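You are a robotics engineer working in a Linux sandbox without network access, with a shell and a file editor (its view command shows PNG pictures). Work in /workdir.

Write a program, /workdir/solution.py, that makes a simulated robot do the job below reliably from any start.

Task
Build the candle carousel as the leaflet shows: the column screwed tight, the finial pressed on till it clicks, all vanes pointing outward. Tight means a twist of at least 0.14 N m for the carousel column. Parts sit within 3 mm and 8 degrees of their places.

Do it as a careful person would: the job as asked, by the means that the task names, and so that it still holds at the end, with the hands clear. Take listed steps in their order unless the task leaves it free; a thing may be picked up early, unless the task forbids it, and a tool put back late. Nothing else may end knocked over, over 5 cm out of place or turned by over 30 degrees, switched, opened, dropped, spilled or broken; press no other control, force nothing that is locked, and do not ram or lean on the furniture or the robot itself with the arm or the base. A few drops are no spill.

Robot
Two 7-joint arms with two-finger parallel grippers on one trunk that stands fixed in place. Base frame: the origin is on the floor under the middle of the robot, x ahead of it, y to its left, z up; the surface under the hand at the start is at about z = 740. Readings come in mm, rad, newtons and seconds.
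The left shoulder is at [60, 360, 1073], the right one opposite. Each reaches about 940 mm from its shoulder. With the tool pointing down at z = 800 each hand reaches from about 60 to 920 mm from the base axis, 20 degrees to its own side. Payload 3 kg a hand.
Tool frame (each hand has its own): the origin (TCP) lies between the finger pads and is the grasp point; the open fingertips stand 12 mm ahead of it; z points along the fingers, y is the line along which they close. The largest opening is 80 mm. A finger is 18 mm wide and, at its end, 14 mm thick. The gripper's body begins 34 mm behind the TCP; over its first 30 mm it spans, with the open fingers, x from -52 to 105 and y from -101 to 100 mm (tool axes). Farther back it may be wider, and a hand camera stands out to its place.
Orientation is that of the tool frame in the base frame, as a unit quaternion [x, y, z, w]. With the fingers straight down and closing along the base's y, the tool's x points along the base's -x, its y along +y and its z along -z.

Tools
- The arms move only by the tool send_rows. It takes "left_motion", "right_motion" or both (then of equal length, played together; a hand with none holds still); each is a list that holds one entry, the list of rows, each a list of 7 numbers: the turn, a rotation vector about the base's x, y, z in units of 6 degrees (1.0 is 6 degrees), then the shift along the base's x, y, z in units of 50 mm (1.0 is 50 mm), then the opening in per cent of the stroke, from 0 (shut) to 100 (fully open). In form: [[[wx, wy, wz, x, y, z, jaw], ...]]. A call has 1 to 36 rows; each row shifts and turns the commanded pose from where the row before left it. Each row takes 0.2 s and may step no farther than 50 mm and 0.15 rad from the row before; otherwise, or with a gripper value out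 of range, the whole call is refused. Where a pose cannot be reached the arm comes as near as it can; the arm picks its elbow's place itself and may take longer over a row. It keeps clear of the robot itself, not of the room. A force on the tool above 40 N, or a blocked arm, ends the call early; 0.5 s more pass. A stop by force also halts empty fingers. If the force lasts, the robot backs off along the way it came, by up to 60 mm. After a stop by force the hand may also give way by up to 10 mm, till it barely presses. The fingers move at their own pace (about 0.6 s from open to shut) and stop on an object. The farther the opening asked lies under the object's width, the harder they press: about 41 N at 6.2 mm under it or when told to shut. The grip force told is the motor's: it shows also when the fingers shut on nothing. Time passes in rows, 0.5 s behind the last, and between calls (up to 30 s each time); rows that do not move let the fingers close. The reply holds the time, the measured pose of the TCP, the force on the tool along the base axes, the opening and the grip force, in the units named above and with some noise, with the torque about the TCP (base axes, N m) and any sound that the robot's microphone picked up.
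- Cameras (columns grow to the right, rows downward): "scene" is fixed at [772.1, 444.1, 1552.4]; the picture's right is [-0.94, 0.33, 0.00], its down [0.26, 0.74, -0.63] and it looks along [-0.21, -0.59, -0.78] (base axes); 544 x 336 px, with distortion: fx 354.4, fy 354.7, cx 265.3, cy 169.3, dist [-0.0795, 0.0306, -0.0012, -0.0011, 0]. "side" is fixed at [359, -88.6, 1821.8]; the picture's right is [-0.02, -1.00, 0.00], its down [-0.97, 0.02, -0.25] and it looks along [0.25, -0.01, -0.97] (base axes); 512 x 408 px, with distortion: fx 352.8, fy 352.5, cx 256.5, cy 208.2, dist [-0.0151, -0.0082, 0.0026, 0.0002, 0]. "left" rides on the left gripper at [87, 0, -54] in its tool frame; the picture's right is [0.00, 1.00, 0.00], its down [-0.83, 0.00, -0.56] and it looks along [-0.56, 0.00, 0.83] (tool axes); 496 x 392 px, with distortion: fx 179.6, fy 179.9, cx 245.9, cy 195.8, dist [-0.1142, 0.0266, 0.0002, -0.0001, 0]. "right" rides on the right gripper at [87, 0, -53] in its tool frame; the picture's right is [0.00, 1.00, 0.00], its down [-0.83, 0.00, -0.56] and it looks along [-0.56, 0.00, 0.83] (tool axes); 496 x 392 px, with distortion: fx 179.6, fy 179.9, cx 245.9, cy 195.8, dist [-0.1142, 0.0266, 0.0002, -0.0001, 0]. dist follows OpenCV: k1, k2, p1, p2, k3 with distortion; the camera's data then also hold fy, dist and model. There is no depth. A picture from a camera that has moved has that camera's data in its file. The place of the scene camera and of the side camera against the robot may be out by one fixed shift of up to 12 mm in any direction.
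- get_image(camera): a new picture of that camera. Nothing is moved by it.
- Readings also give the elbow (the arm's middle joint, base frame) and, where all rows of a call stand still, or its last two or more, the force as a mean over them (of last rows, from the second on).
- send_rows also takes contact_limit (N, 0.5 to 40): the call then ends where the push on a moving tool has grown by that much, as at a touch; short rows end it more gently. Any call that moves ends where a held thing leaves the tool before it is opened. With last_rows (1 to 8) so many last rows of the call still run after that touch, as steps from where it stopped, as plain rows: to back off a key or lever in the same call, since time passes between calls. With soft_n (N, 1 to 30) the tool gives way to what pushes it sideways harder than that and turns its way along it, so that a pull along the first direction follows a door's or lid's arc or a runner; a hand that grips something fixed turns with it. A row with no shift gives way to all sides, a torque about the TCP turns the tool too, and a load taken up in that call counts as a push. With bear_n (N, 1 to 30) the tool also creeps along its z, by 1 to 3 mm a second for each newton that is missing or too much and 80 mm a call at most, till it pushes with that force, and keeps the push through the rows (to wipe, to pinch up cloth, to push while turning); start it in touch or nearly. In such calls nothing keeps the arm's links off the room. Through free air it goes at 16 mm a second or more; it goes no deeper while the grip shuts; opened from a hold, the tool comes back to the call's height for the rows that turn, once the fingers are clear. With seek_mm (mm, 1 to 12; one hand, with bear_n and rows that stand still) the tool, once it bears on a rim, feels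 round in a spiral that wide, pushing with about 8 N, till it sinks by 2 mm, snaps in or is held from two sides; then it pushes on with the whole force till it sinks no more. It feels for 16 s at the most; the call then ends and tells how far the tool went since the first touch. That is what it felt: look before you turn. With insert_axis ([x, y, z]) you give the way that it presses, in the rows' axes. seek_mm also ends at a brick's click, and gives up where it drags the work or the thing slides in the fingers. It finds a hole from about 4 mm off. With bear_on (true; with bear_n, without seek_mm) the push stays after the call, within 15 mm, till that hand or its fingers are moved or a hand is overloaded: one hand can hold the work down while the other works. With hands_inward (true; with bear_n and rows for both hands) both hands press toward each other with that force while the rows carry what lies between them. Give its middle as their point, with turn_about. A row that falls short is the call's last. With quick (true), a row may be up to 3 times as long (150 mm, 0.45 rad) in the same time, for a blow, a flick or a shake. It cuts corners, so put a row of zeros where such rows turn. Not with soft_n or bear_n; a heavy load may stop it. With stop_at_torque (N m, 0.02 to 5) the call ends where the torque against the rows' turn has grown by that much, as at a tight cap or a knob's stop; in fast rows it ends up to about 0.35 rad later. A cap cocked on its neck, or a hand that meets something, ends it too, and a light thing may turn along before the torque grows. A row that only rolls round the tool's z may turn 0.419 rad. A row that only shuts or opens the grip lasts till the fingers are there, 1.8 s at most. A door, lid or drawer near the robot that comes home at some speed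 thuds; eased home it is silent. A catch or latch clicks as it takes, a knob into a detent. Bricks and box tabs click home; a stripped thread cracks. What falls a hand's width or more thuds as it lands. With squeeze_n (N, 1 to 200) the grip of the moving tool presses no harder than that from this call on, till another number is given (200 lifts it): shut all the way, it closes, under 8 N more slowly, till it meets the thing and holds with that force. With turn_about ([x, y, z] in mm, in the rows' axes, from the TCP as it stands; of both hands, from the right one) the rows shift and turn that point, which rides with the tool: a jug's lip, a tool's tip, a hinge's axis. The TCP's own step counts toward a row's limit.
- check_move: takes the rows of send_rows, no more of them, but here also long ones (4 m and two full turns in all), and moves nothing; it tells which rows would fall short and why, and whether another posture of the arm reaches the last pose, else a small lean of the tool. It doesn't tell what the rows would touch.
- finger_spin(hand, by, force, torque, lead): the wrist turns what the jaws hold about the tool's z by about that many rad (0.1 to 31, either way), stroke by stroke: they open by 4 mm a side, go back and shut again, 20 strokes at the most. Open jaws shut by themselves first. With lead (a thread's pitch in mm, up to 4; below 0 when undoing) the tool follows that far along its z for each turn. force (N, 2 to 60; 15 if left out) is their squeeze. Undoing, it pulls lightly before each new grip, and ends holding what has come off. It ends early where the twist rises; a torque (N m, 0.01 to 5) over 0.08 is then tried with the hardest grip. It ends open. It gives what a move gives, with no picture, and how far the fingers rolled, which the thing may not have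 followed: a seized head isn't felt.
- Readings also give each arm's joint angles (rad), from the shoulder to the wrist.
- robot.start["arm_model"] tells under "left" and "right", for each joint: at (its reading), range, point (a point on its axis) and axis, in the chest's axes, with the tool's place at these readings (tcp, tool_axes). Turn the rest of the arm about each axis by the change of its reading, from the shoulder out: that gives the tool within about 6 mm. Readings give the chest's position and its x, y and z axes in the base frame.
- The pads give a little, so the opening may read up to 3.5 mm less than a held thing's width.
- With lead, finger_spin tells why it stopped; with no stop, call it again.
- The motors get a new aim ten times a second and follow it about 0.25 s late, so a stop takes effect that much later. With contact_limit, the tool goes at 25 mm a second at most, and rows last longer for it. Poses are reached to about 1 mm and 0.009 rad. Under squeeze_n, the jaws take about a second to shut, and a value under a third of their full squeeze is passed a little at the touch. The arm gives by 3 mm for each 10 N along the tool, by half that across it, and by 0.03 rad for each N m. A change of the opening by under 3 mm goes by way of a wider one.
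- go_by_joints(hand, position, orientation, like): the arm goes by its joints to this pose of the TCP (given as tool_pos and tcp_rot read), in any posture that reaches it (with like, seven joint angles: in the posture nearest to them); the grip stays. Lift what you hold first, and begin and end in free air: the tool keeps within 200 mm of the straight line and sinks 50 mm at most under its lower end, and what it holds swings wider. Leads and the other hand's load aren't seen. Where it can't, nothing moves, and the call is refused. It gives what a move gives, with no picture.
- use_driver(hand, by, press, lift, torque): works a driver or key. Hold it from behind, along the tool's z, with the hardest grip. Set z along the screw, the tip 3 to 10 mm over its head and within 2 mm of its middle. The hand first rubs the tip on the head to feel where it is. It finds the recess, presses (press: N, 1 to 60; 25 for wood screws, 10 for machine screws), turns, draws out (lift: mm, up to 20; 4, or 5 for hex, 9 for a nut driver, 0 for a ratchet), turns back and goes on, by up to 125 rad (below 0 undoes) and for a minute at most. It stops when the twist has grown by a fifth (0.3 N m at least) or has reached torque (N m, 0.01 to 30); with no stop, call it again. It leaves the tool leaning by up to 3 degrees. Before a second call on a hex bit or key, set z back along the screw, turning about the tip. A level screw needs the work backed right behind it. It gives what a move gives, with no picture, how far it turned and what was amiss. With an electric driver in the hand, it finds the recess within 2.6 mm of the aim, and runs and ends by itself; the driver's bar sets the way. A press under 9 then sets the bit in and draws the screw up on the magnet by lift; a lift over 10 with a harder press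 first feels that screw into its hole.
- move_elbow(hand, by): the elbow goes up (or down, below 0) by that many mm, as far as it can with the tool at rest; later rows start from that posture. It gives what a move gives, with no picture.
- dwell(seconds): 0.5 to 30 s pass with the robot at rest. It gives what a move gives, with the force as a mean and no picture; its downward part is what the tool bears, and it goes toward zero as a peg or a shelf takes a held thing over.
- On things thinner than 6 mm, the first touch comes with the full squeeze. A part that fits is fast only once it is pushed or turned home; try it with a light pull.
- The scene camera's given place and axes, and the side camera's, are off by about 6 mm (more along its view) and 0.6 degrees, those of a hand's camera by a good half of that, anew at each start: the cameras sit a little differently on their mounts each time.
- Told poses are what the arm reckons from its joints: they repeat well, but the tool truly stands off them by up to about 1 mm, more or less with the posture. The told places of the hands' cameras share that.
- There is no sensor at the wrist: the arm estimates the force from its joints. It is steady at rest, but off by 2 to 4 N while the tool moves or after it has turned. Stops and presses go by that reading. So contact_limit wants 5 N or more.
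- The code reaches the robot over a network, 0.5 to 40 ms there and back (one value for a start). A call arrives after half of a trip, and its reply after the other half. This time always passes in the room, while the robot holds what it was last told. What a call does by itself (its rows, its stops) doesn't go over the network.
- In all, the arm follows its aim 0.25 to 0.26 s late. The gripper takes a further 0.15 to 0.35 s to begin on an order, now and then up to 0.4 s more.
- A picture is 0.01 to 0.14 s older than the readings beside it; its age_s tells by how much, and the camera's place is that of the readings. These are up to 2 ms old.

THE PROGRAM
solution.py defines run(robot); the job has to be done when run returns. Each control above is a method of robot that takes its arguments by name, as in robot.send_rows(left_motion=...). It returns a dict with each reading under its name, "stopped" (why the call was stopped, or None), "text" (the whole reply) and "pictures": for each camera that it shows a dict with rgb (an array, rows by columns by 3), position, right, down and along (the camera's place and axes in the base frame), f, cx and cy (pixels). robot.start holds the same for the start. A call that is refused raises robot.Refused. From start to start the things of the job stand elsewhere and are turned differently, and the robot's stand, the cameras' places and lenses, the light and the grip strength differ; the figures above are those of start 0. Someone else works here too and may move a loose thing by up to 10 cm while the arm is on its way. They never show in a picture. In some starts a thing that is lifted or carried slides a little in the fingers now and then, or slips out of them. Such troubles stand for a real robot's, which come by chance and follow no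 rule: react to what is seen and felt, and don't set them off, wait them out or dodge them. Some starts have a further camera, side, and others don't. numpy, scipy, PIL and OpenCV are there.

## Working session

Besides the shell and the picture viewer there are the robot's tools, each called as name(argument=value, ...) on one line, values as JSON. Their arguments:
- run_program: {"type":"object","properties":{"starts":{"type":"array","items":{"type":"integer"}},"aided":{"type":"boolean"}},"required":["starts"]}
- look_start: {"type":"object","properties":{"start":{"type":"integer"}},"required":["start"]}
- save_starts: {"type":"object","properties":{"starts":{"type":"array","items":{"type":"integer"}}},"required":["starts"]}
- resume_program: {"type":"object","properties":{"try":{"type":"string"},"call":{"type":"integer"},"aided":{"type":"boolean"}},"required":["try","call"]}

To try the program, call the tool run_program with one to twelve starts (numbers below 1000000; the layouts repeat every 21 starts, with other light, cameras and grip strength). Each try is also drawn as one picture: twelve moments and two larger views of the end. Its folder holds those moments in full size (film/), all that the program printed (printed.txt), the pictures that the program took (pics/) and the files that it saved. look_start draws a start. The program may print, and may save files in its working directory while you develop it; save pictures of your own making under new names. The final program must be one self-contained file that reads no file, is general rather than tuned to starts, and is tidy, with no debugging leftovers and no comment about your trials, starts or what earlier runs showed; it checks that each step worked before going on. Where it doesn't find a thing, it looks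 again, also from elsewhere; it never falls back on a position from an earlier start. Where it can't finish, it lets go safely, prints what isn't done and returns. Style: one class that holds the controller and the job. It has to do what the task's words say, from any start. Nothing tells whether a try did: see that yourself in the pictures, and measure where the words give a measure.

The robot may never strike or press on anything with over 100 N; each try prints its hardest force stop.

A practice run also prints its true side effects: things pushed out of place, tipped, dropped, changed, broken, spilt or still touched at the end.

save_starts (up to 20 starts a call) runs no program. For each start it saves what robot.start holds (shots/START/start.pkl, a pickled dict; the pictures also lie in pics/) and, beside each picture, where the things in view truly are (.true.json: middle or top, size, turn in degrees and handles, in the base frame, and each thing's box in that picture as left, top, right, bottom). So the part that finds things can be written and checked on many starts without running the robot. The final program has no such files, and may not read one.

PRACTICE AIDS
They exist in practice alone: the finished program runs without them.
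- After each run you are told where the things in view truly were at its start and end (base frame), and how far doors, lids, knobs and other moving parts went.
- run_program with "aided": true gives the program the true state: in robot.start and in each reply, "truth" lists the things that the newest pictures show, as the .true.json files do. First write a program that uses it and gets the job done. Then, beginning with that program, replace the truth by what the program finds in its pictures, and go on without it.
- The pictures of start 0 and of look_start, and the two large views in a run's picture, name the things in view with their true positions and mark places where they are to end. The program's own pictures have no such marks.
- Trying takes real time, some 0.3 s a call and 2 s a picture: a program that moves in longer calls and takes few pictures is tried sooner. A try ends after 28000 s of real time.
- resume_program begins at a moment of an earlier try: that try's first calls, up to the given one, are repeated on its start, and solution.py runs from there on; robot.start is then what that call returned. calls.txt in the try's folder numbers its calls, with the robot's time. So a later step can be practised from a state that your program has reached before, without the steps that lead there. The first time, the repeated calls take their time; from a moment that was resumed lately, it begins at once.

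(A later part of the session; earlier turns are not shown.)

```bash
cd /workdir; cat src/20_vision.py
```

```text
    # ------------------------------------------------------------------ vision

    def develop(self, hand, picture):
        """A picture with its camera's true place and with what may stand in its way."""
        axes = np.transpose([picture[key] for key in ("right", "down", "along")])
        tool = self.pose(hand)
        tool[:3, :3] = Rotation.from_matrix(axes @ CAMERA_MOUNT[:3, :3].T).as_matrix()
        other = OTHER[hand]
        blinds = [(tool, solid(box(*part.T), 100)) for part in gripper(self.opening(hand))[:5]]
        blinds += [(self.pose(other), solid(box(*part.T), 100)) for part in gripper(self.opening(other))]
        rgb = np.float32(picture["rgb"] / 255)
        return Record(hand=hand, rgb=rgb, tints=tints(rgb), tool=tool, blinds=blinds,
                      pose=tool @ self.camera[hand], dist=picture["dist"],
                      focal=np.array([picture["f"], picture["fy"]]), centre=np.array([picture["cx"], picture["cy"]]))

    def look(self, hand):
        return self.develop(hand, self.call("get_image", camera=hand)["pictures"][hand])

    def calibrate(self, hand, view):
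        """Find how the camera sits on its mount from where it sees the hand's own dark pads."""
        half = self.opening(hand) / 2
        sides = np.array([[1, 1, 1], [1, -1, 1]])[:, None]
        on = [(9, 7.5, -3), (9, 7.5, 2), (9, 7.5, 8), (9, 3, 8), (-6, 3, -4.5), (-6, 7, -4.5), (0, 7, -4.5)]
        beside = [(9, 11, -3), (9, 11, 2), (9, 11, 8), (9, 4, 13), (9, 7, 13), (-10, 4, -6.5), (-10, 7, -6.5)]
        trials = box(np.arange(-8, 9), np.arange(-8, 9), np.arange(-12, 13, 2))
        light = np.log(cv2.GaussianBlur(view.rgb.mean(2), (0, 0), 1) + 0.04)
        dark, bright = (sample(light, project(view, apply(view.tool, trials[:, None] + (
            (points + half * Y) * sides).reshape(-1, 3)))).mean(1) for points in (on, beside))
        edges = [((x, y, z), Y, X, X) for x, z in ((7.3, 11), (-9, -5.08)) for y in np.linspace(3.5, 7, 5)]
        edges += [((9, 9.3, z), Z, X, X) for z in np.linspace(-3, 7, 10)]
        edges = np.array(edges, float) + [half * Y, 0 * Y, 0 * Y, 0 * Y]
        edges = np.concatenate([edges, edges * [1, -1, 1]])
        pads = Record(tint="table", solids=[], edges=edges, owner=np.zeros(len(edges)),
                      tinted=np.zeros(len(edges), bool), middle=np.zeros(3))
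        seen = Record(kind=pads, pose=view.tool @ shift(trials[np.argmax(bright - dark)]))
        self.fit(seen, [Record(**{**vars(view), "blinds": []})], [9, 9, 9, 1e-5, 1e-5, 1e-5], (3, 2, 1.5, 1.5))
        self.camera[hand] = shift(-apply(inverse(view.tool), seen.pose[:3, 3])) @ self.camera[hand]

    def square_cameras(self, views, things):
        """Turn each camera about its pads until all views agree on where the things stand."""
        slopes, errors = [np.eye(6) * 60], [np.zeros(6)]
        for thing in things:
            pose, rows = thing.pose, []
            for view in views:
                self.fit(thing, [view], RESTING, (4, 2, 1.5))
                middle = apply(thing.pose, thing.kind.middle)
                ray = middle - view.pose[:3, 3]
                if self.judge(thing, [view]).score > 0.6 and unit(ray)[2] < -0.6:
                    swing = np.cross(view.tool[:3, :3].T, middle - view.tool[:3, 3])
                    swing = (swing - swing[:, 2:] * ray / ray[2])[:, :2].T
                    rows.append(np.c_[swing * (view.hand == "left"), swing * (view.hand == "right"), -middle[:2]])
                thing.pose = pose
            if rows:
                rows = np.vstack(rows - np.mean(rows, axis=0))
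                slopes.append(rows[:, :6])
                errors.append(rows[:, 6])
        slopes, errors = np.vstack(slopes), np.concatenate(errors)
        turns = least_squares(lambda x: slopes @ x / 400 - errors, np.zeros(6), loss="soft_l1", f_scale=0.5).x / 400
        for hand, rotation in zip(HANDS, turns.reshape(2, 3)):
            self.camera[hand] = turn(rotation) @ self.camera[hand]
        for view in views:
            view.pose = view.tool @ self.camera[view.hand]

    def blinds(self, view, ignored):
        return view.blinds + [(thing.pose, part) for thing in self.things if thing is not ignored
                              for part in thing.kind.solids]

    def in_sight(self, view, points, ignored=None):
        pixels = project(view, points)
        seen = np.all((pixels > 4) & (pixels < np.array(view.rgb.shape[1::-1]) - 5), 1)
        for pose, part in self.blinds(view, ignored):
            if seen.any():
                back = inverse(pose)
                seen[seen] = ~screened(apply(back, view.pose[:3, 3]), apply(back, points[seen]), part, 0.5)
        return seen

    def edges(self, thing, view):
        """The thing's edges that the view shows, with normals in the picture that point outward."""
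        kind, eye = thing.kind, apply(inverse(thing.pose), view.pose[:3, 3])
        points, tangents, first, second = np.moveaxis(kind.edges, 1, 0)
        rays = unit(eye - points)
        facing = np.sum(rays * first, 1), np.sum(rays * second, 1)
        outline = facing[0] * facing[1] <= 0
        sharp = (np.sum(first * second, 1) < 0.6) | (kind.owner >= len(kind.solids))
        shown = outline | (sharp & (np.minimum(*facing) > 0.2))
        for i, part in enumerate(kind.solids):
            others = shown & (kind.owner != i)
            shown[others] = ~screened(eye, points[others] + 0.3 * rays[others], part, -0.1)
            if i in kind.owner[kind.tinted]:
                outline[others] &= ~screened(eye, points[others] - 200 * rays[others], part, -0.1)
        outline &= kind.tinted
        expected = np.sum(shown & outline)
        shown[shown] = self.in_sight(view, apply(thing.pose, points[shown] + 2 * rays[shown]), thing)
        outward = np.cross(tangents, rays)
        tangents = tangents * np.where(np.sum(outward * (first + second), 1) < 0, -1, 1)[:, None]
        points, ahead = apply(thing.pose, points[shown]), apply(thing.pose, (points + 0.1 * tangents)[shown])
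        pixels = project(view, points)
        normals = unit(project(view, ahead) - pixels)[:, ::-1] * [-1, 1]
        return Record(points=points, pixels=pixels, normals=normals, outline=outline[shown], expected=expected,
                      marked=kind.owner[shown] >= len(kind.solids))

    def fit(self, thing, views, slack, reaches=(6, 6, 3, 3, 1.5, 1.5), axes=np.eye(3)):
        """Move a thing's pose until its edges lie on those of the pictures.

        slack tells how far it may shift along and turn about each of the axes.
        """
        scale = np.kron(np.eye(2), axes) * slack
        gone = np.zeros(6)
        for reach in reaches:
            middle = apply(thing.pose, thing.kind.middle)
            slopes, offsets = [np.zeros((0, 6))], [np.zeros(0)]
            for view in views:
                edges = self.edges(thing, view)
                if len(edges.points):
                    offset, contrast = strongest_edges(view, edges.pixels, edges.normals, reach, thing.kind.tint, edges.outline)
                    moved = project(view, edges.points[:, None] + 0.1 * np.eye(3)) - edges.pixels[:, None]
                    slope = 10 * np.sum(moved * edges.normals[:, None], 2)
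                    slopes.append(np.c_[slope, np.cross(edges.points - middle, slope)][contrast > 0.08] @ scale)
                    offsets.append(offset[contrast > 0.08])
            slopes, offsets, step = np.vstack(slopes), np.concatenate(offsets), np.zeros(6)
            for width in (reach, reach / 2, reach / 3, reach / 4, reach / 4):
                weights = 1 / (width ** 2 + (offsets - slopes @ step) ** 2) / 4
                step = np.linalg.solve(slopes.T @ (slopes * weights[:, None]) + np.eye(6),
                                       slopes.T @ (weights * offsets) - gone)
            gone += step
            move, rotation = (scale @ step).reshape(2, 3)
            thing.pose = shift(middle + move) @ turn(rotation) @ shift(-middle) @ thing.pose

    def judge(self, thing, views):
        """How well the pictures bear a pose out: by colour, by edges, and by the marks alone."""
        colour, edge, marked, expected = [], [], [], []
        for view in views:
            edges = self.edges(thing, view)
            expected.append(edges.expected)
            if len(edges.points):
                pixels, normals = edges.pixels[edges.outline], edges.normals[edges.outline]
                tint = view.tints[thing.kind.tint]
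                colour += list(sample(tint, pixels - 1.2 * normals) * (1 - sample(tint, pixels + 2.2 * normals)))
                offset, contrast = strongest_edges(view, edges.pixels, edges.normals, 1.5, thing.kind.tint, edges.outline)
                found = ramp(contrast, 0.04, 0.2) * (1 - ramp(np.abs(offset), 0.3, 1.2))
                edge += list(found[edges.outline])
                marked += list(found[edges.marked])
        count = max(len(colour), 0.5 * max(expected), 1)
        return Record(colour=sum(colour) / count, edge=sum(edge) / count, marks=sum(marked) / max(len(marked), 10),
                      score=(sum(colour) + sum(edge)) / count / 2)

    def covered(self, view, things=()):
        """The pixels taken up by the hands and by the given things."""
        mask = np.zeros(view.rgb.shape[:2], np.uint8)
        for pose, part in view.blinds + [(thing.pose, part) for thing in things for part in thing.kind.solids]:
            points = part.corners
            if len(points) == 8:
                points = np.linspace(points[:, None], points[None], 17).reshape(-1, 3)
            points = apply(pose, points)
            points = points[unit(points - view.pose[:3, 3]) @ view.pose[:3, 2] > 0.3]
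            if len(points) > 2:
                cv2.fillConvexPoly(mask, cv2.convexHull(np.int32(project(view, points) * 8)), 1, shift=3)
        return cv2.dilate(mask, np.ones((3, 3), np.uint8)) > 0

    def beyond_table(self, view):
        """The pixels whose rays miss the table."""
        height, width = view.rgb.shape[:2]
        spots = onto_level(view, box(np.arange(4, height, 8), np.arange(4, width, 8), [0])[:, 1::-1], TABLE)
        missed = KDTree(self.table).query(spots)[0].reshape(len(range(4, height, 8)), -1) > 10
        return cv2.resize(np.float32(missed), (width, height)) > 0.5

    def misfit(self, kind, poses, fields):
        """A rough cost for many poses: the corners should lie in the colour, the outermost on its border."""
        points = np.einsum("nij,kj->nki", poses[:, :3, :3], kind.core) + poses[:, None, :3, 3]
        total = np.maximum(0, TABLE - 2 - points[..., 2].min(1)) / 5
        for view, field in fields:
            pixels = project(view, points).astype(np.float32)
            outside, inside, hidden = np.moveaxis(sample(field, pixels, 1.0), -1, 0)
            extreme = np.argmax(pixels @ COMPASS, 1)
            loose = np.take_along_axis((inside + outside) * (1 - hidden), extreme, 1).mean(1)
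            total = total + ((outside - 0.7) * (1 - hidden)).mean(1) + loose
        return total

    def clues(self, kind, views, area, tumbled):
        """Where unexplained colour of a kind may stand in the area, and each view's distances to its borders."""
        rest = np.mean([apply(rest, kind.middle)[2] for rest in kind.rests])
        heights = TABLE + (np.arange(6, 190, 6) if tumbled else np.array([rest]))
        fields, seeds = [], [np.zeros((0, 3))]
        for view in views:
            alike = [thing for thing in self.things if thing.kind.tint == kind.tint or thing.kind is LEAFLET]
            hidden = self.covered(view, alike) | self.beyond_table(view)
            mask = (view.tints[kind.tint] > 0.5) & ~hidden
            mask &= ~(self.covered(view, self.loose(BASE)) & (view.tints["brown"] > 0.1))
            pixels = np.argwhere(cv2.blur(np.float32(mask), (3, 3)) > 0.6)[::2, ::-1]
            if not len(pixels):
                continue
            spots = np.vstack([onto_level(view, pixels, height) for height in heights])
            seeds.append(spots[area(spots)])
            if len(seeds[-1]):
                size = 0.15 * kind.size * view.focal[0] / np.median(norm(seeds[-1] - view.pose[:3, 3]))
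                outside, inside = (np.minimum(cv2.distanceTransform(np.uint8(side), cv2.DIST_L2, 3) / size, 1)
                                   for side in (~(mask | hidden), mask))
                fields.append((view, np.dstack([outside, inside, np.float32(hidden)])))
        seeds = thin(np.vstack(seeds), kind.size / (12 if tumbled else 6))
        if tumbled and len(seeds):
            outside, _, hidden = np.moveaxis([sample(field, project(view, seeds), 1.0) for view, field in fields], -1, 0)
            seeds = seeds[(np.sum((outside < 0.1) & (hidden < 0.5), 0) > 1) & (np.max(outside * (1 - hidden), 0) < 0.4)]
        return seeds, fields

    def discover(self, kind, views, area, tumbled, misses):
        """A new thing of a kind where area(points) holds, or None. Unless tumbled, it rests on the table.

        Poor matches are added to misses, and their places aren't tried again.
        """
        seeds, fields = self.clues(kind, views, area, tumbled)
        for _ in range(12 - len(misses)):
            for miss in misses:
                seeds = seeds[norm(seeds[:, :2] - miss.seed[:2]) > kind.size / 3]
            if not len(seeds):
                break
            thing = self.best_match(kind, seeds, fields, tumbled)
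            if not area(apply(thing.pose, kind.middle)) or apply(thing.pose, kind.corners)[:, 2].min() < TABLE - 4:
                thing.score = 0.0
            if thing.score > PLAUSIBLE:
                return thing
            misses.append(thing)
        return None

    def best_match(self, kind, seeds, fields, tumbled):
        """Try many poses about the most promising seed, improve them by chance steps, and fit the best."""
        if tumbled:
            places = seeds[self.random.integers(len(seeds), size=6000)]
            poses = np.tile(np.eye(4), (len(places), 1, 1))
            poses[:, :3, :3] = Rotation.random(len(places), self.random).as_matrix()
            poses[:, :3, 3] = places - poses[:, :3, :3] @ kind.middle
        else:
            rests = np.array([turn(Z * yaw) @ rest for rest in kind.rests
                              for yaw in (deg(np.arange(0, 360, 20)) if kind.fold in (1, 2) else [0])])
            rests[:, :2, 3] = -(rests[:, :2, :3] @ kind.middle)
            places = np.repeat(seeds * [1, 1, 0] + TABLE * Z, len(rests), 0)
            poses = np.tile(rests, (len(seeds), 1, 1))
            poses[:, :3, 3] += places
        costs = self.misfit(kind, poses, fields)
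        first = np.argmin(costs)
        guess = apply(poses[first], kind.core)
        fields = sorted(fields, key=lambda pair: (sample(pair[1], project(pair[0], guess), 1.0)[:, 2].mean() - 1)
                        / norm(pair[0].pose[:3, 3] - places[first]))[:4]
        near = norm(places - places[first]) < 0.5 * kind.size
        poses = poses[near][np.argsort(costs[near])[:240]]
        freedom = np.ones(6) if tumbled else np.array([1, 1, 0, 0, 0, 1.0])
        poses = self.climb(lambda trials: self.misfit(kind, trials, fields), poses, kind.middle,
                           freedom * np.repeat([0.05 * kind.size, 0.25], 3), 2 if tumbled else 1)
        views, matches = [view for view, _ in fields], []
        for pose in poses:
            if len(matches) < 4 and all(apart(kind, pose, match.first) > 0.12 * kind.size for match in matches):
                match = Record(kind=kind, pose=pose, first=pose, seed=places[first], tumbled=tumbled)
                self.fit(match, views, FREE if tumbled else RESTING, (4, 3, 2, 1.5))
                match.score = self.judge(match, views).score
                matches.append(match)
        best = max(matches, key=lambda match: match.score)
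        self.try_reversed(best, views, FREE if tumbled else RESTING)
        return best

    def try_reversed(self, thing, views, slack):
        """A vane looks much the same with tenon and top exchanged; turn it over if that fits better."""
        if thing.kind is not VANE or (thing.pose[2, 2] > 0.99 and slack is not FREE):
            return False
        pose, score = thing.pose, self.judge(thing, views).score
        thing.pose = pose @ shift(0, 0, 48) @ turn(X * np.pi)
        self.fit(thing, views, slack, (4, 3, 2, 1.5))
        other = self.judge(thing, views).score
        if other > score and apply(thing.pose, VANE.corners)[:, 2].min() > TABLE - 4:
            thing.score = other
            return True
        thing.pose = pose
        return False

    def climb(self, cost, poses, pivot, stride, effort):
        """Lower the cost of poses by ever smaller chance steps, dropping the worse ones; the best come first."""
        for keep, size in ((240, 1), (120, 0.8), (60, 0.6), (40, 0.45), (24, 0.3), (16, 0.2), (16, 0.1)):
            poses = poses[np.argsort(cost(poses))[:keep]]
            for _ in range(effort):
                steps = self.random.normal(size=(len(poses), 720 * effort // keep, 6)) * size * stride
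                steps[:, 0] = 0
                trials, steps = np.repeat(poses, steps.shape[1], 0), steps.reshape(-1, 6)
                trials[:, :3, 3] += trials[:, :3, :3] @ pivot + steps[:, :3]
                trials[:, :3, :3] = Rotation.from_rotvec(steps[:, 3:]).as_matrix() @ trials[:, :3, :3]
                trials[:, :3, 3] -= trials[:, :3, :3] @ pivot
                best = np.argmin(cost(trials).reshape(len(poses), -1), 1)
                poses = trials.reshape(len(poses), -1, 4, 4)[np.arange(len(poses)), best]
        return poses[np.argsort(cost(poses))]

    def find_leaflet(self, views):
        """Find the standing leaflet by its three rows of three pictures on blank paper."""
        layers = [np.dstack([np.log(cv2.GaussianBlur(view.rgb.min(2), (0, 0), 1.5) + 0.04), np.float32(~self.covered(view))])
                  for view in views]
        pattern = PRINTS[:, None] + np.outer([0, -12, 12, -56, 56], Y)

        def cost(poses):
            points = np.einsum("nij,pkj->npki", poses[:, :3, :3], pattern) + poses[:, None, None, :3, 3]
            total, count = 0, 0
            for view, layer in zip(views, layers):
                light, seen = np.moveaxis(sample(layer, project(view, points)), -1, 0)
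                contrast = np.tanh(2 * (light[..., 3:].min(2) - light[..., :3].mean(2)))
                total, count = total + np.sum(contrast * seen.min(2), 1), count + np.sum(seen.min(2), 1)
            return -total / (count + 8)

        poses = np.array([shift(x, y, TABLE) @ turn(Z * yaw) for x, y, yaw in
                          box(np.arange(600, 1050, 18), np.arange(-600, 400, 18), deg([-12, 0, 12]))])
        pose = self.climb(cost, poses, np.zeros(3), [10, 10, 0, 0, 0, 0.06], 1)[0]
        return Record(kind=LEAFLET, pose=pose, score=-cost(pose[None])[0])


    def map_table(self, views):
        """Note the table's extent; returns points in all that stands on it, where no view sees through to the table."""
        grid = box(np.arange(200, 1100, 10), np.arange(-900, 700, 10), TABLE + np.array([0, 10, 30, 50, 70]))
        grid, votes = grid.reshape(90, 160, 5, 3), 0
        for view in views:
            table = cv2.morphologyEx(view.tints["table"], cv2.MORPH_OPEN, np.ones((11, 11), np.uint8))
            free = np.float32(~self.covered(view))
            votes = votes + sample(np.dstack([table * free, free]), project(view, grid))
        clear, seen = np.moveaxis(votes, -1, 0)
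        _, labels = cv2.connectedComponents(np.uint8(clear[..., 0] > 0.5 * seen[..., 0] + 0.1))
        cells = np.argwhere(labels == np.argmax(np.bincount(labels[labels > 0])))
        table = cv2.fillConvexPoly(np.zeros(labels.shape, np.uint8), cv2.convexHull(np.int32(cells[:, ::-1])), 1)
        table = cv2.erode(table, np.ones((5, 5), np.uint8), borderValue=0) > 0
        self.table = grid[table, 0]
        filled = np.logical_and.accumulate((clear < 0.5) & (seen > 1.5), axis=2) & table[..., None]
        return grid[:, :, 1:][filled[..., 1:]]
```

```bash
cd /workdir; cat src/40_find.py src/50_handle.py
```

```text
    # --------------------------------------------------- knowing where things are

    def riders(self, thing):
        """The parts that are mounted on a thing, and those on them."""
        direct = [place.thing for place in self.places if place.thing and place.on.thing is thing]
        return direct + [rider for part in direct for rider in self.riders(part)]

    def shove(self, thing, pose):
        change = pose @ inverse(thing.pose)
        for part in [thing] + self.riders(thing):
            part.pose = change @ part.pose

    def loose(self, *kinds):
        mounted = [place.thing for place in self.places]
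        return [thing for thing in without(self.things, *mounted) if any(thing.kind is kind for kind in kinds)]

    def locate(self, thing, views, slack):
        """Refine a thing's pose; it has to be there in the last view too."""
        before = thing.pose
        self.fit(thing, views, slack)
        thing.score = min(self.judge(thing, views).score, self.judge(thing, views[-1:]).score + 0.1)
        found, thing.pose = thing.pose, before
        if thing.score < PLAUSIBLE:
            raise RuntimeError(f"the {thing.kind.name} isn't where it was")
        self.shove(thing, found)

    def orient(self, thing, views):
        """Turn a round thing until its openings, and the parts that it bears, agree with the views."""
        start, riders = thing.pose, [part for part in self.riders(thing) if part.kind is HOLDER or part.kind is VANE]
        views = sorted(views, key=lambda view: -len(self.edges(thing, view).points))[:3]

        def agreement(angle):
            self.shove(thing, start @ turn(Z * angle))
            return (self.judge(thing, views).marks + sum(self.judge(part, views).colour for part in riders)
                    - 0.02 * abs(angle))

        half = 180 if riders else 180 // thing.kind.fold
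        self.shove(thing, start @ turn(Z * max(deg(np.arange(-half, half, 3)), key=agreement)))
        self.locate(thing, sorted(views, key=lambda view: self.judge(thing, [view]).score), RESTING)

    def overview(self, stations, twist):
        views = []
        for hand, x, y, yaw in stations:
            self.park(OTHER[hand])
            goal = viewpoint(np.array([x, y, 1130.0]), 0, deg(yaw) + twist, deg(68))
            for joints in self.postures(hand, goal)[:1]:
                self.travel(hand, goal, joints, floor=1030)
                views.append(self.look(hand))
        return views

    def lacking(self, kind):
        """How many parts of a kind are still to be found."""
        wanted = sum(place.kind is kind and not place.thing for place in self.places) if kind.grasps else 1
        return wanted - len(self.loose(kind))

    def gather(self, kind, views):
        """Find the things of a kind that are lacking; failing that, note where they may be."""
        def area(points):
            return (np.abs(points[..., 0] - 630) < 380) & (points[..., 1] < 340)

        doubtful = []
        for tumbled in (False, True) if kind.grasps else (False,):
            misses = []
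            while self.lacking(kind) > 0 and (thing := self.discover(kind, views, area, tumbled, misses)):
                self.things.append(thing)
            doubtful += misses
        for thing in sorted(doubtful, key=lambda thing: -thing.score):
            middles = [apply(other.pose, kind.middle) for other in [thing] + self.loose(kind)]
            if self.lacking(kind) > 0 and thing.score > 0.25 and np.sum(norm(middles - middles[0]) < 40) == 1:
                self.things.append(thing)

    def explain_clutter(self):
        known = KDTree(np.vstack([apply(thing.pose, thing.kind.skin)[:, :2] for thing in self.things]))
        self.clutter = self.clutter[known.query(self.clutter[:, :2])[0] > 30]

    def survey(self, twist=0.0):
        """Look over the whole table and find all the parts that aren't mounted yet."""
        views = self.overview(NEAR_VIEWS, twist)
        self.things = without(self.things, *self.loose(LEAFLET)) + [self.find_leaflet(views)]
        views += self.overview(FAR_VIEWS, twist)
        self.clutter = self.map_table(views)
        parts = HUB, COLUMN, HOLDER, TEALIGHT, FINIAL
        self.things = without(self.things, *self.loose(*parts, VANE))
        for kind in (BASE, RACK, *parts):
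            self.gather(kind, views)
        if not self.base.thing:
            if not self.loose(BASE):
                raise RuntimeError("the base isn't in sight")
            self.square_cameras(views, self.loose(BASE, HUB, HOLDER, TEALIGHT))
            for thing in self.loose(BASE, RACK, *parts):
                self.fit(thing, views, FREE if thing.tumbled else RESTING)
                thing.score = self.judge(thing, views).score
            self.orient(self.loose(BASE)[0], views)
            self.base.thing = self.loose(BASE)[0]
        self.gather(VANE, views)
        self.explain_clutter()

    def peer(self, thing, earlier):
        """Look at a thing's place from close by, from another side than in the earlier views."""
        place = apply(thing.pose, thing.kind.middle)
        top = max(apply(part.pose, part.kind.corners)[:, 2].max() for part in [thing] + self.riders(thing))
        distance = 190 + 1.2 * (top - place[2])
        hand = "left" if place[1] > 60 else "right"
        self.park(OTHER[hand])
        options, around = [], place + box([-20, 20], [-20, 20], [5])
        for yaw, elevation, farther in itertools.product(deg(np.arange(0, 360, 30)), deg([56, 72, 42]), (0, 70, 150)):
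            tool = viewpoint(place, distance + farther, yaw, elevation)
            eye = (tool @ CAMERA_MOUNT)[:3, 3]
            alike = max([unit(eye - place) @ unit(view.pose[:3, 3] - place) for view in earlier], default=0)
            hidden = np.any([screened(apply(inverse(other.pose), eye), apply(inverse(other.pose), around), part, 0)
                             for other in without(self.things, thing, *self.riders(thing))
                             if norm(other.pose[:3, 3] - place) < 300 for part in other.kind.solids] + [around[:, 0] < 0], 0)
            options.append(Record(tool=tool, hover=tool, opening=self.opening(hand),
                                  cost=farther / 100 + abs(elevation - 1) + 12 * max(0, alike - 0.7) + 3 * hidden.mean()))
        option = self.choose(hand, options, self.obstacles(hand))
        if not option:
            raise RuntimeError(f"there is no view of the {thing.kind.name}")
        self.travel(hand, option.tool, option.joints, floor=top + 40)
        return self.look(hand)

    def search(self, thing):
        """Look for a thing round its last place, from ever more sides; returns the views, or None if it isn't there."""
        place, views, best = apply(thing.pose, thing.kind.middle), [], None

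        def area(points):
            return norm(points[..., :2] - place[:2]) < 190

        for _ in range(4):
            views.append(self.peer(thing, views))
            known, self.things = self.things, without(self.things, thing, *self.riders(thing))
            for tumbled in (False, True) if thing.kind is not BASE else (False,):
                if len(views) > 1 and not (best and best.score > SURE + 0.1):
                    found = self.discover(thing.kind, views, area, tumbled, [])
                    if found and (not best or found.score > best.score + 0.04):
                        best = found
            self.things = known
            if best and best.score > SURE:
                break
        if not best:
            return None
        if thing.kind is BASE:
            best.pose[:3, :3] = thing.pose[:3, :3]
        self.shove(thing, best.pose)
        thing.score, thing.tumbled = max(best.score, SURE), best.tumbled
        self.explain_clutter()
        return views

    def find_carousel(self):
        """Find the base again with all that is on it, and how it and the hub are turned."""
        views = self.search(self.base.thing)
        if not views:
            raise RuntimeError("the base isn't in sight")
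        self.orient(self.base.thing, views)
        for place in self.places:
            if place.thing and place.kind is HUB:
                self.orient(place.thing, views)
            if place.thing:
                place.thing.score = 1.0

    def next_part(self, kind):
        """A loose part whose pose is sure; one that is in doubt is looked for first, as it may be in the way."""
        for attempt in range(4):
            for thing in self.loose(kind):
                if thing.score < SURE and not self.search(thing):
                    self.things = without(self.things, thing)
            if self.loose(kind):
                break
            self.survey(twist=0.5 * attempt)
        if not self.loose(kind):
            raise RuntimeError(f"no {kind.name} is in sight")
        return min(self.loose(kind), key=lambda thing: norm(thing.pose[:2, 3] - self.base.thing.pose[:2, 3]))

    # ---------------------------------------------------------------- handling

    def glance(self, hand, *offsets):
        """Pictures from where the hand is and from the offsets (tool axes) that are free."""
        start, points, views = self.aim[hand], self.obstacles(hand), [self.look(hand)]
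        for offset in offsets:
            goal = start @ shift(offset)
            joints = self.solve(hand, goal, self.joints(hand))
            if (joints is not None and self.arm_gap(hand, joints, points) > 0
                    and min(gaps(goal, self.opening(hand), points, self.load(hand))) > 3):
                self.line(hand, goal)
                views.append(self.look(hand))
        return views

    def grasp_options(self, thing, grasps):
        options = []
        for grasp in grasps:
            tool = thing.pose @ grasp.pose
            options.append(Record(grasp=grasp, tool=tool, hover=tool @ shift(0, 0, -55), opening=grasp.opening,
                                  cost=grasp.cost + np.arccos(np.clip(-tool[2, 2], -1, 1))))
        return options

    def take(self, hand, thing, option):
        """Go to a thing, measure it from the hover and again between the fingers, and grip it."""
        grasp = option.grasp
        self.grip(hand, grasp.opening)
        self.travel(hand, option.hover, option.joints)
        free = thing.tumbled or thing is self.held[OTHER[hand]]
        slack = FREE if free else ROCKING if thing.kind is VANE else RESTING
        views = self.glance(hand, *([(0, 35, -10), (0, -35, -10)] if free else []))
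        self.locate(thing, views, slack)
        if not self.held[OTHER[hand]] and self.try_reversed(thing, views, slack):
            raise RuntimeError("the vane lies the other way round")
        self.line(hand, thing.pose @ grasp.pose @ shift(0, 0, -45))
        for _ in range(3):
            touched = self.line(hand, thing.pose @ grasp.pose, 25, contact_limit=7)
            views.append(self.look(hand))
            self.locate(thing, views, slack)
            off = inverse(thing.pose @ grasp.pose) @ self.pose(hand)
            if abs(off[0, 3]) < 1.2 and abs(off[1, 3]) < 1.5 and abs(off[2, 3]) < 1.5:
                break
            if touched and abs(off[1, 3]) > 3:
                raise RuntimeError(f"the fingers landed on the {thing.kind.name}")
        if norm(off[:3, 3]) > 4:
            thing.score = 0.0
            raise RuntimeError(f"the fingers don't get round the {thing.kind.name}")
        self.grip(hand, 0, squeeze_n=thing.kind.squeeze)
        if not grasp.width - 6 < self.opening(hand) < grasp.width + 6:
            thing.score = 0.0
            raise RuntimeError(f"the grip on the {thing.kind.name} is {self.opening(hand):.0f} mm wide")
        thing.grasp = grasp
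        thing.hold = grasp.pose @ shift(off[0, 3], 0, off[2, 3]) @ turn(Y * np.arcsin(off[0, 2]))
        self.held[hand], self.held[OTHER[hand]] = thing, None

    def lose(self, hand):
        thing, self.held[hand] = self.held[hand], None
        thing.pose = shift(0, 0, TABLE + 15 - apply(thing.pose, thing.kind.middle)[2]) @ thing.pose
        thing.score = 0.0
        return thing

    def check_hold(self, hand, view, fresh=False):
        """See how the thing lies in the hand. A fresh grip has centred it; later on it may have slid or turned."""
        thing = self.held[hand]
        if self.opening(hand) < thing.grasp.width - 6:
            raise RuntimeError(f"the {self.lose(hand).kind.name} slipped out")
        thing.pose = before = view.tool @ inverse(thing.hold)
        slack = [1.5, 0.2, 0.1, 0.01, 0.02, 0.01] if fresh else [5, 0.1, 5, 0.01, 0.2, 0.01]
        self.fit(thing, [view], slack, axes=view.tool[:3, :3])
        score = self.judge(thing, [view]).score
        if score < PLAUSIBLE:
            thing.pose = before
            raise RuntimeError(f"the {thing.kind.name} isn't in the hand as it should be")
        moved = norm(project(view, apply(thing.pose, thing.kind.core)) - project(view, apply(before, thing.kind.core)))
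        if fresh or moved.mean() > 1.0:
            thing.hold = inverse(thing.pose) @ view.tool
        thing.pose = self.pose(hand) @ inverse(thing.hold)

    def pick(self, hand, thing, option, measured=True):
        self.park(OTHER[hand])
        self.take(hand, thing, option)
        if measured:
            self.check_hold(hand, self.look(hand), fresh=True)
        if self.line(hand, shift(0, 0, 25) @ self.aim[hand], 40, contact_limit=15):
            self.let_go(hand, 5)
            thing.score = 0.0
            raise RuntimeError(f"the {thing.kind.name} is caught")

    def let_go(self, hand, play, back=55):
        """Stop pressing, open the fingers by play on each side, and draw back."""
        if norm(self.pose(hand)[:3, 3] - self.aim[hand][:3, 3]) > 1:
            self.line(hand, self.pose(hand), 20)
        self.held[hand] = None
        self.grip(hand, min(80, self.opening(hand) + 2 + 2 * play))
        self.line(hand, self.aim[hand] @ shift(0, 0, -back), 100)

    def put_down(self, hand):
        """Lay what the hand holds on a free spot, in its usual way of resting if that can be."""
        thing = self.held[hand]
        as_held = frame(np.zeros(3), thing.pose[:3, 2], thing.pose[:3, 1])
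        options = []
        for cost, attitude in [(0, rest) for rest in thing.kind.rests[:2]] + [(4, as_held)]:
            middle, bottom = apply(attitude, thing.kind.middle), apply(attitude, thing.kind.corners)[:, 2].min()
            for (crowding, spot), yaw in itertools.product(self.free_spots(), deg(np.arange(0, 360, 30))):
                tool = shift(spot) @ turn(Z * yaw) @ shift(-middle[0], -middle[1], 2 - bottom) @ attitude @ thing.hold
                options.append(Record(tool=tool, hover=shift(0, 0, 25) @ tool, opening=self.opening(hand) + 12,
                                      cost=cost + crowding + norm(spot - self.aim[hand][:3, 3]) / 500))
        self.park(OTHER[hand])
        option = self.choose(hand, options, self.obstacles(hand))
        if not option:
            raise RuntimeError(f"there is no place to put the {thing.kind.name} down")
        self.travel(hand, option.hover, option.joints)
        self.line(hand, shift(0, 0, -5) @ option.tool, 15, contact_limit=6)
        self.let_go(hand, 5)
        thing.score = 0.0

    def set_aside(self, thing):
        """Move a thing, gripped in any way by either hand, to where it can be taken properly."""
        for hand in sorted(HANDS, key=lambda hand: norm(thing.pose[:3, 3] - self.shoulder(hand))):
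            option = self.choose(hand, self.grasp_options(thing, thing.kind.grasps), self.obstacles(hand, alone=True))
            if option:
                self.pick(hand, thing, option, measured=False)
                return self.put_down(hand)
        thing.score = 0.0
        raise RuntimeError(f"no hand gets at the {thing.kind.name}")

    def pass_on(self, giver, role):
        """Hand the held thing to the other hand, low over a free part of the table."""
        thing, taker = self.held[giver], OTHER[giver]
        options, spots = [], self.free_spots()
        for grasp in fitting(thing.kind, thing.hold, self.opening(giver), role):
            ways = {giver: thing.hold[:3, 2], taker: grasp.pose[:3, 2]}
            local = frame((thing.hold[:3, 3] + grasp.pose[:3, 3]) / 2, ways["left"] - ways["right"],
                          ways["left"] + ways["right"] + 0.01 * thing.hold[:3, 0])
            for (crowding, spot), height, yaw, roll in itertools.product(spots, (100, 135, 180), (0, -25, 25), (0, -30, 30)):
                pose = frame(spot + height * Z, bearing(deg(yaw - 90)), -Z) @ turn(Z * deg(roll)) @ inverse(local)
                tool, meeting = pose @ thing.hold, pose @ grasp.pose
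                options.append(Record(tool=tool, hover=tool, opening=self.opening(giver),
                                      cost=crowding + height / 100 + abs(yaw) / 60 + abs(roll) / 60,
                                      taking=Record(grasp=grasp, tool=meeting, hover=meeting @ shift(0, 0, -65),
                                                    opening=grasp.opening, cost=0)))
        around = self.obstacles(taker, thing, alone=True)

        def taking(option):
            choice = self.choose(taker, [option.taking], around)
            return choice and choice.total

        option = self.choose(giver, options, self.obstacles(giver), taking)
        if not option:
            raise RuntimeError(f"the hands find no place to pass the {thing.kind.name}")
        self.travel(giver, option.tool, option.joints)
        self.check_hold(giver, self.look(giver))
        option = self.choose(taker, self.grasp_options(thing, [option.taking.grasp]), around)
        if not option:
            raise RuntimeError(f"the {thing.kind.name} has turned away from the {taker} hand")
        self.take(taker, thing, option)
        self.let_go(giver, 7, back=75)
        self.check_hold(taker, self.look(taker), fresh=True)
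```

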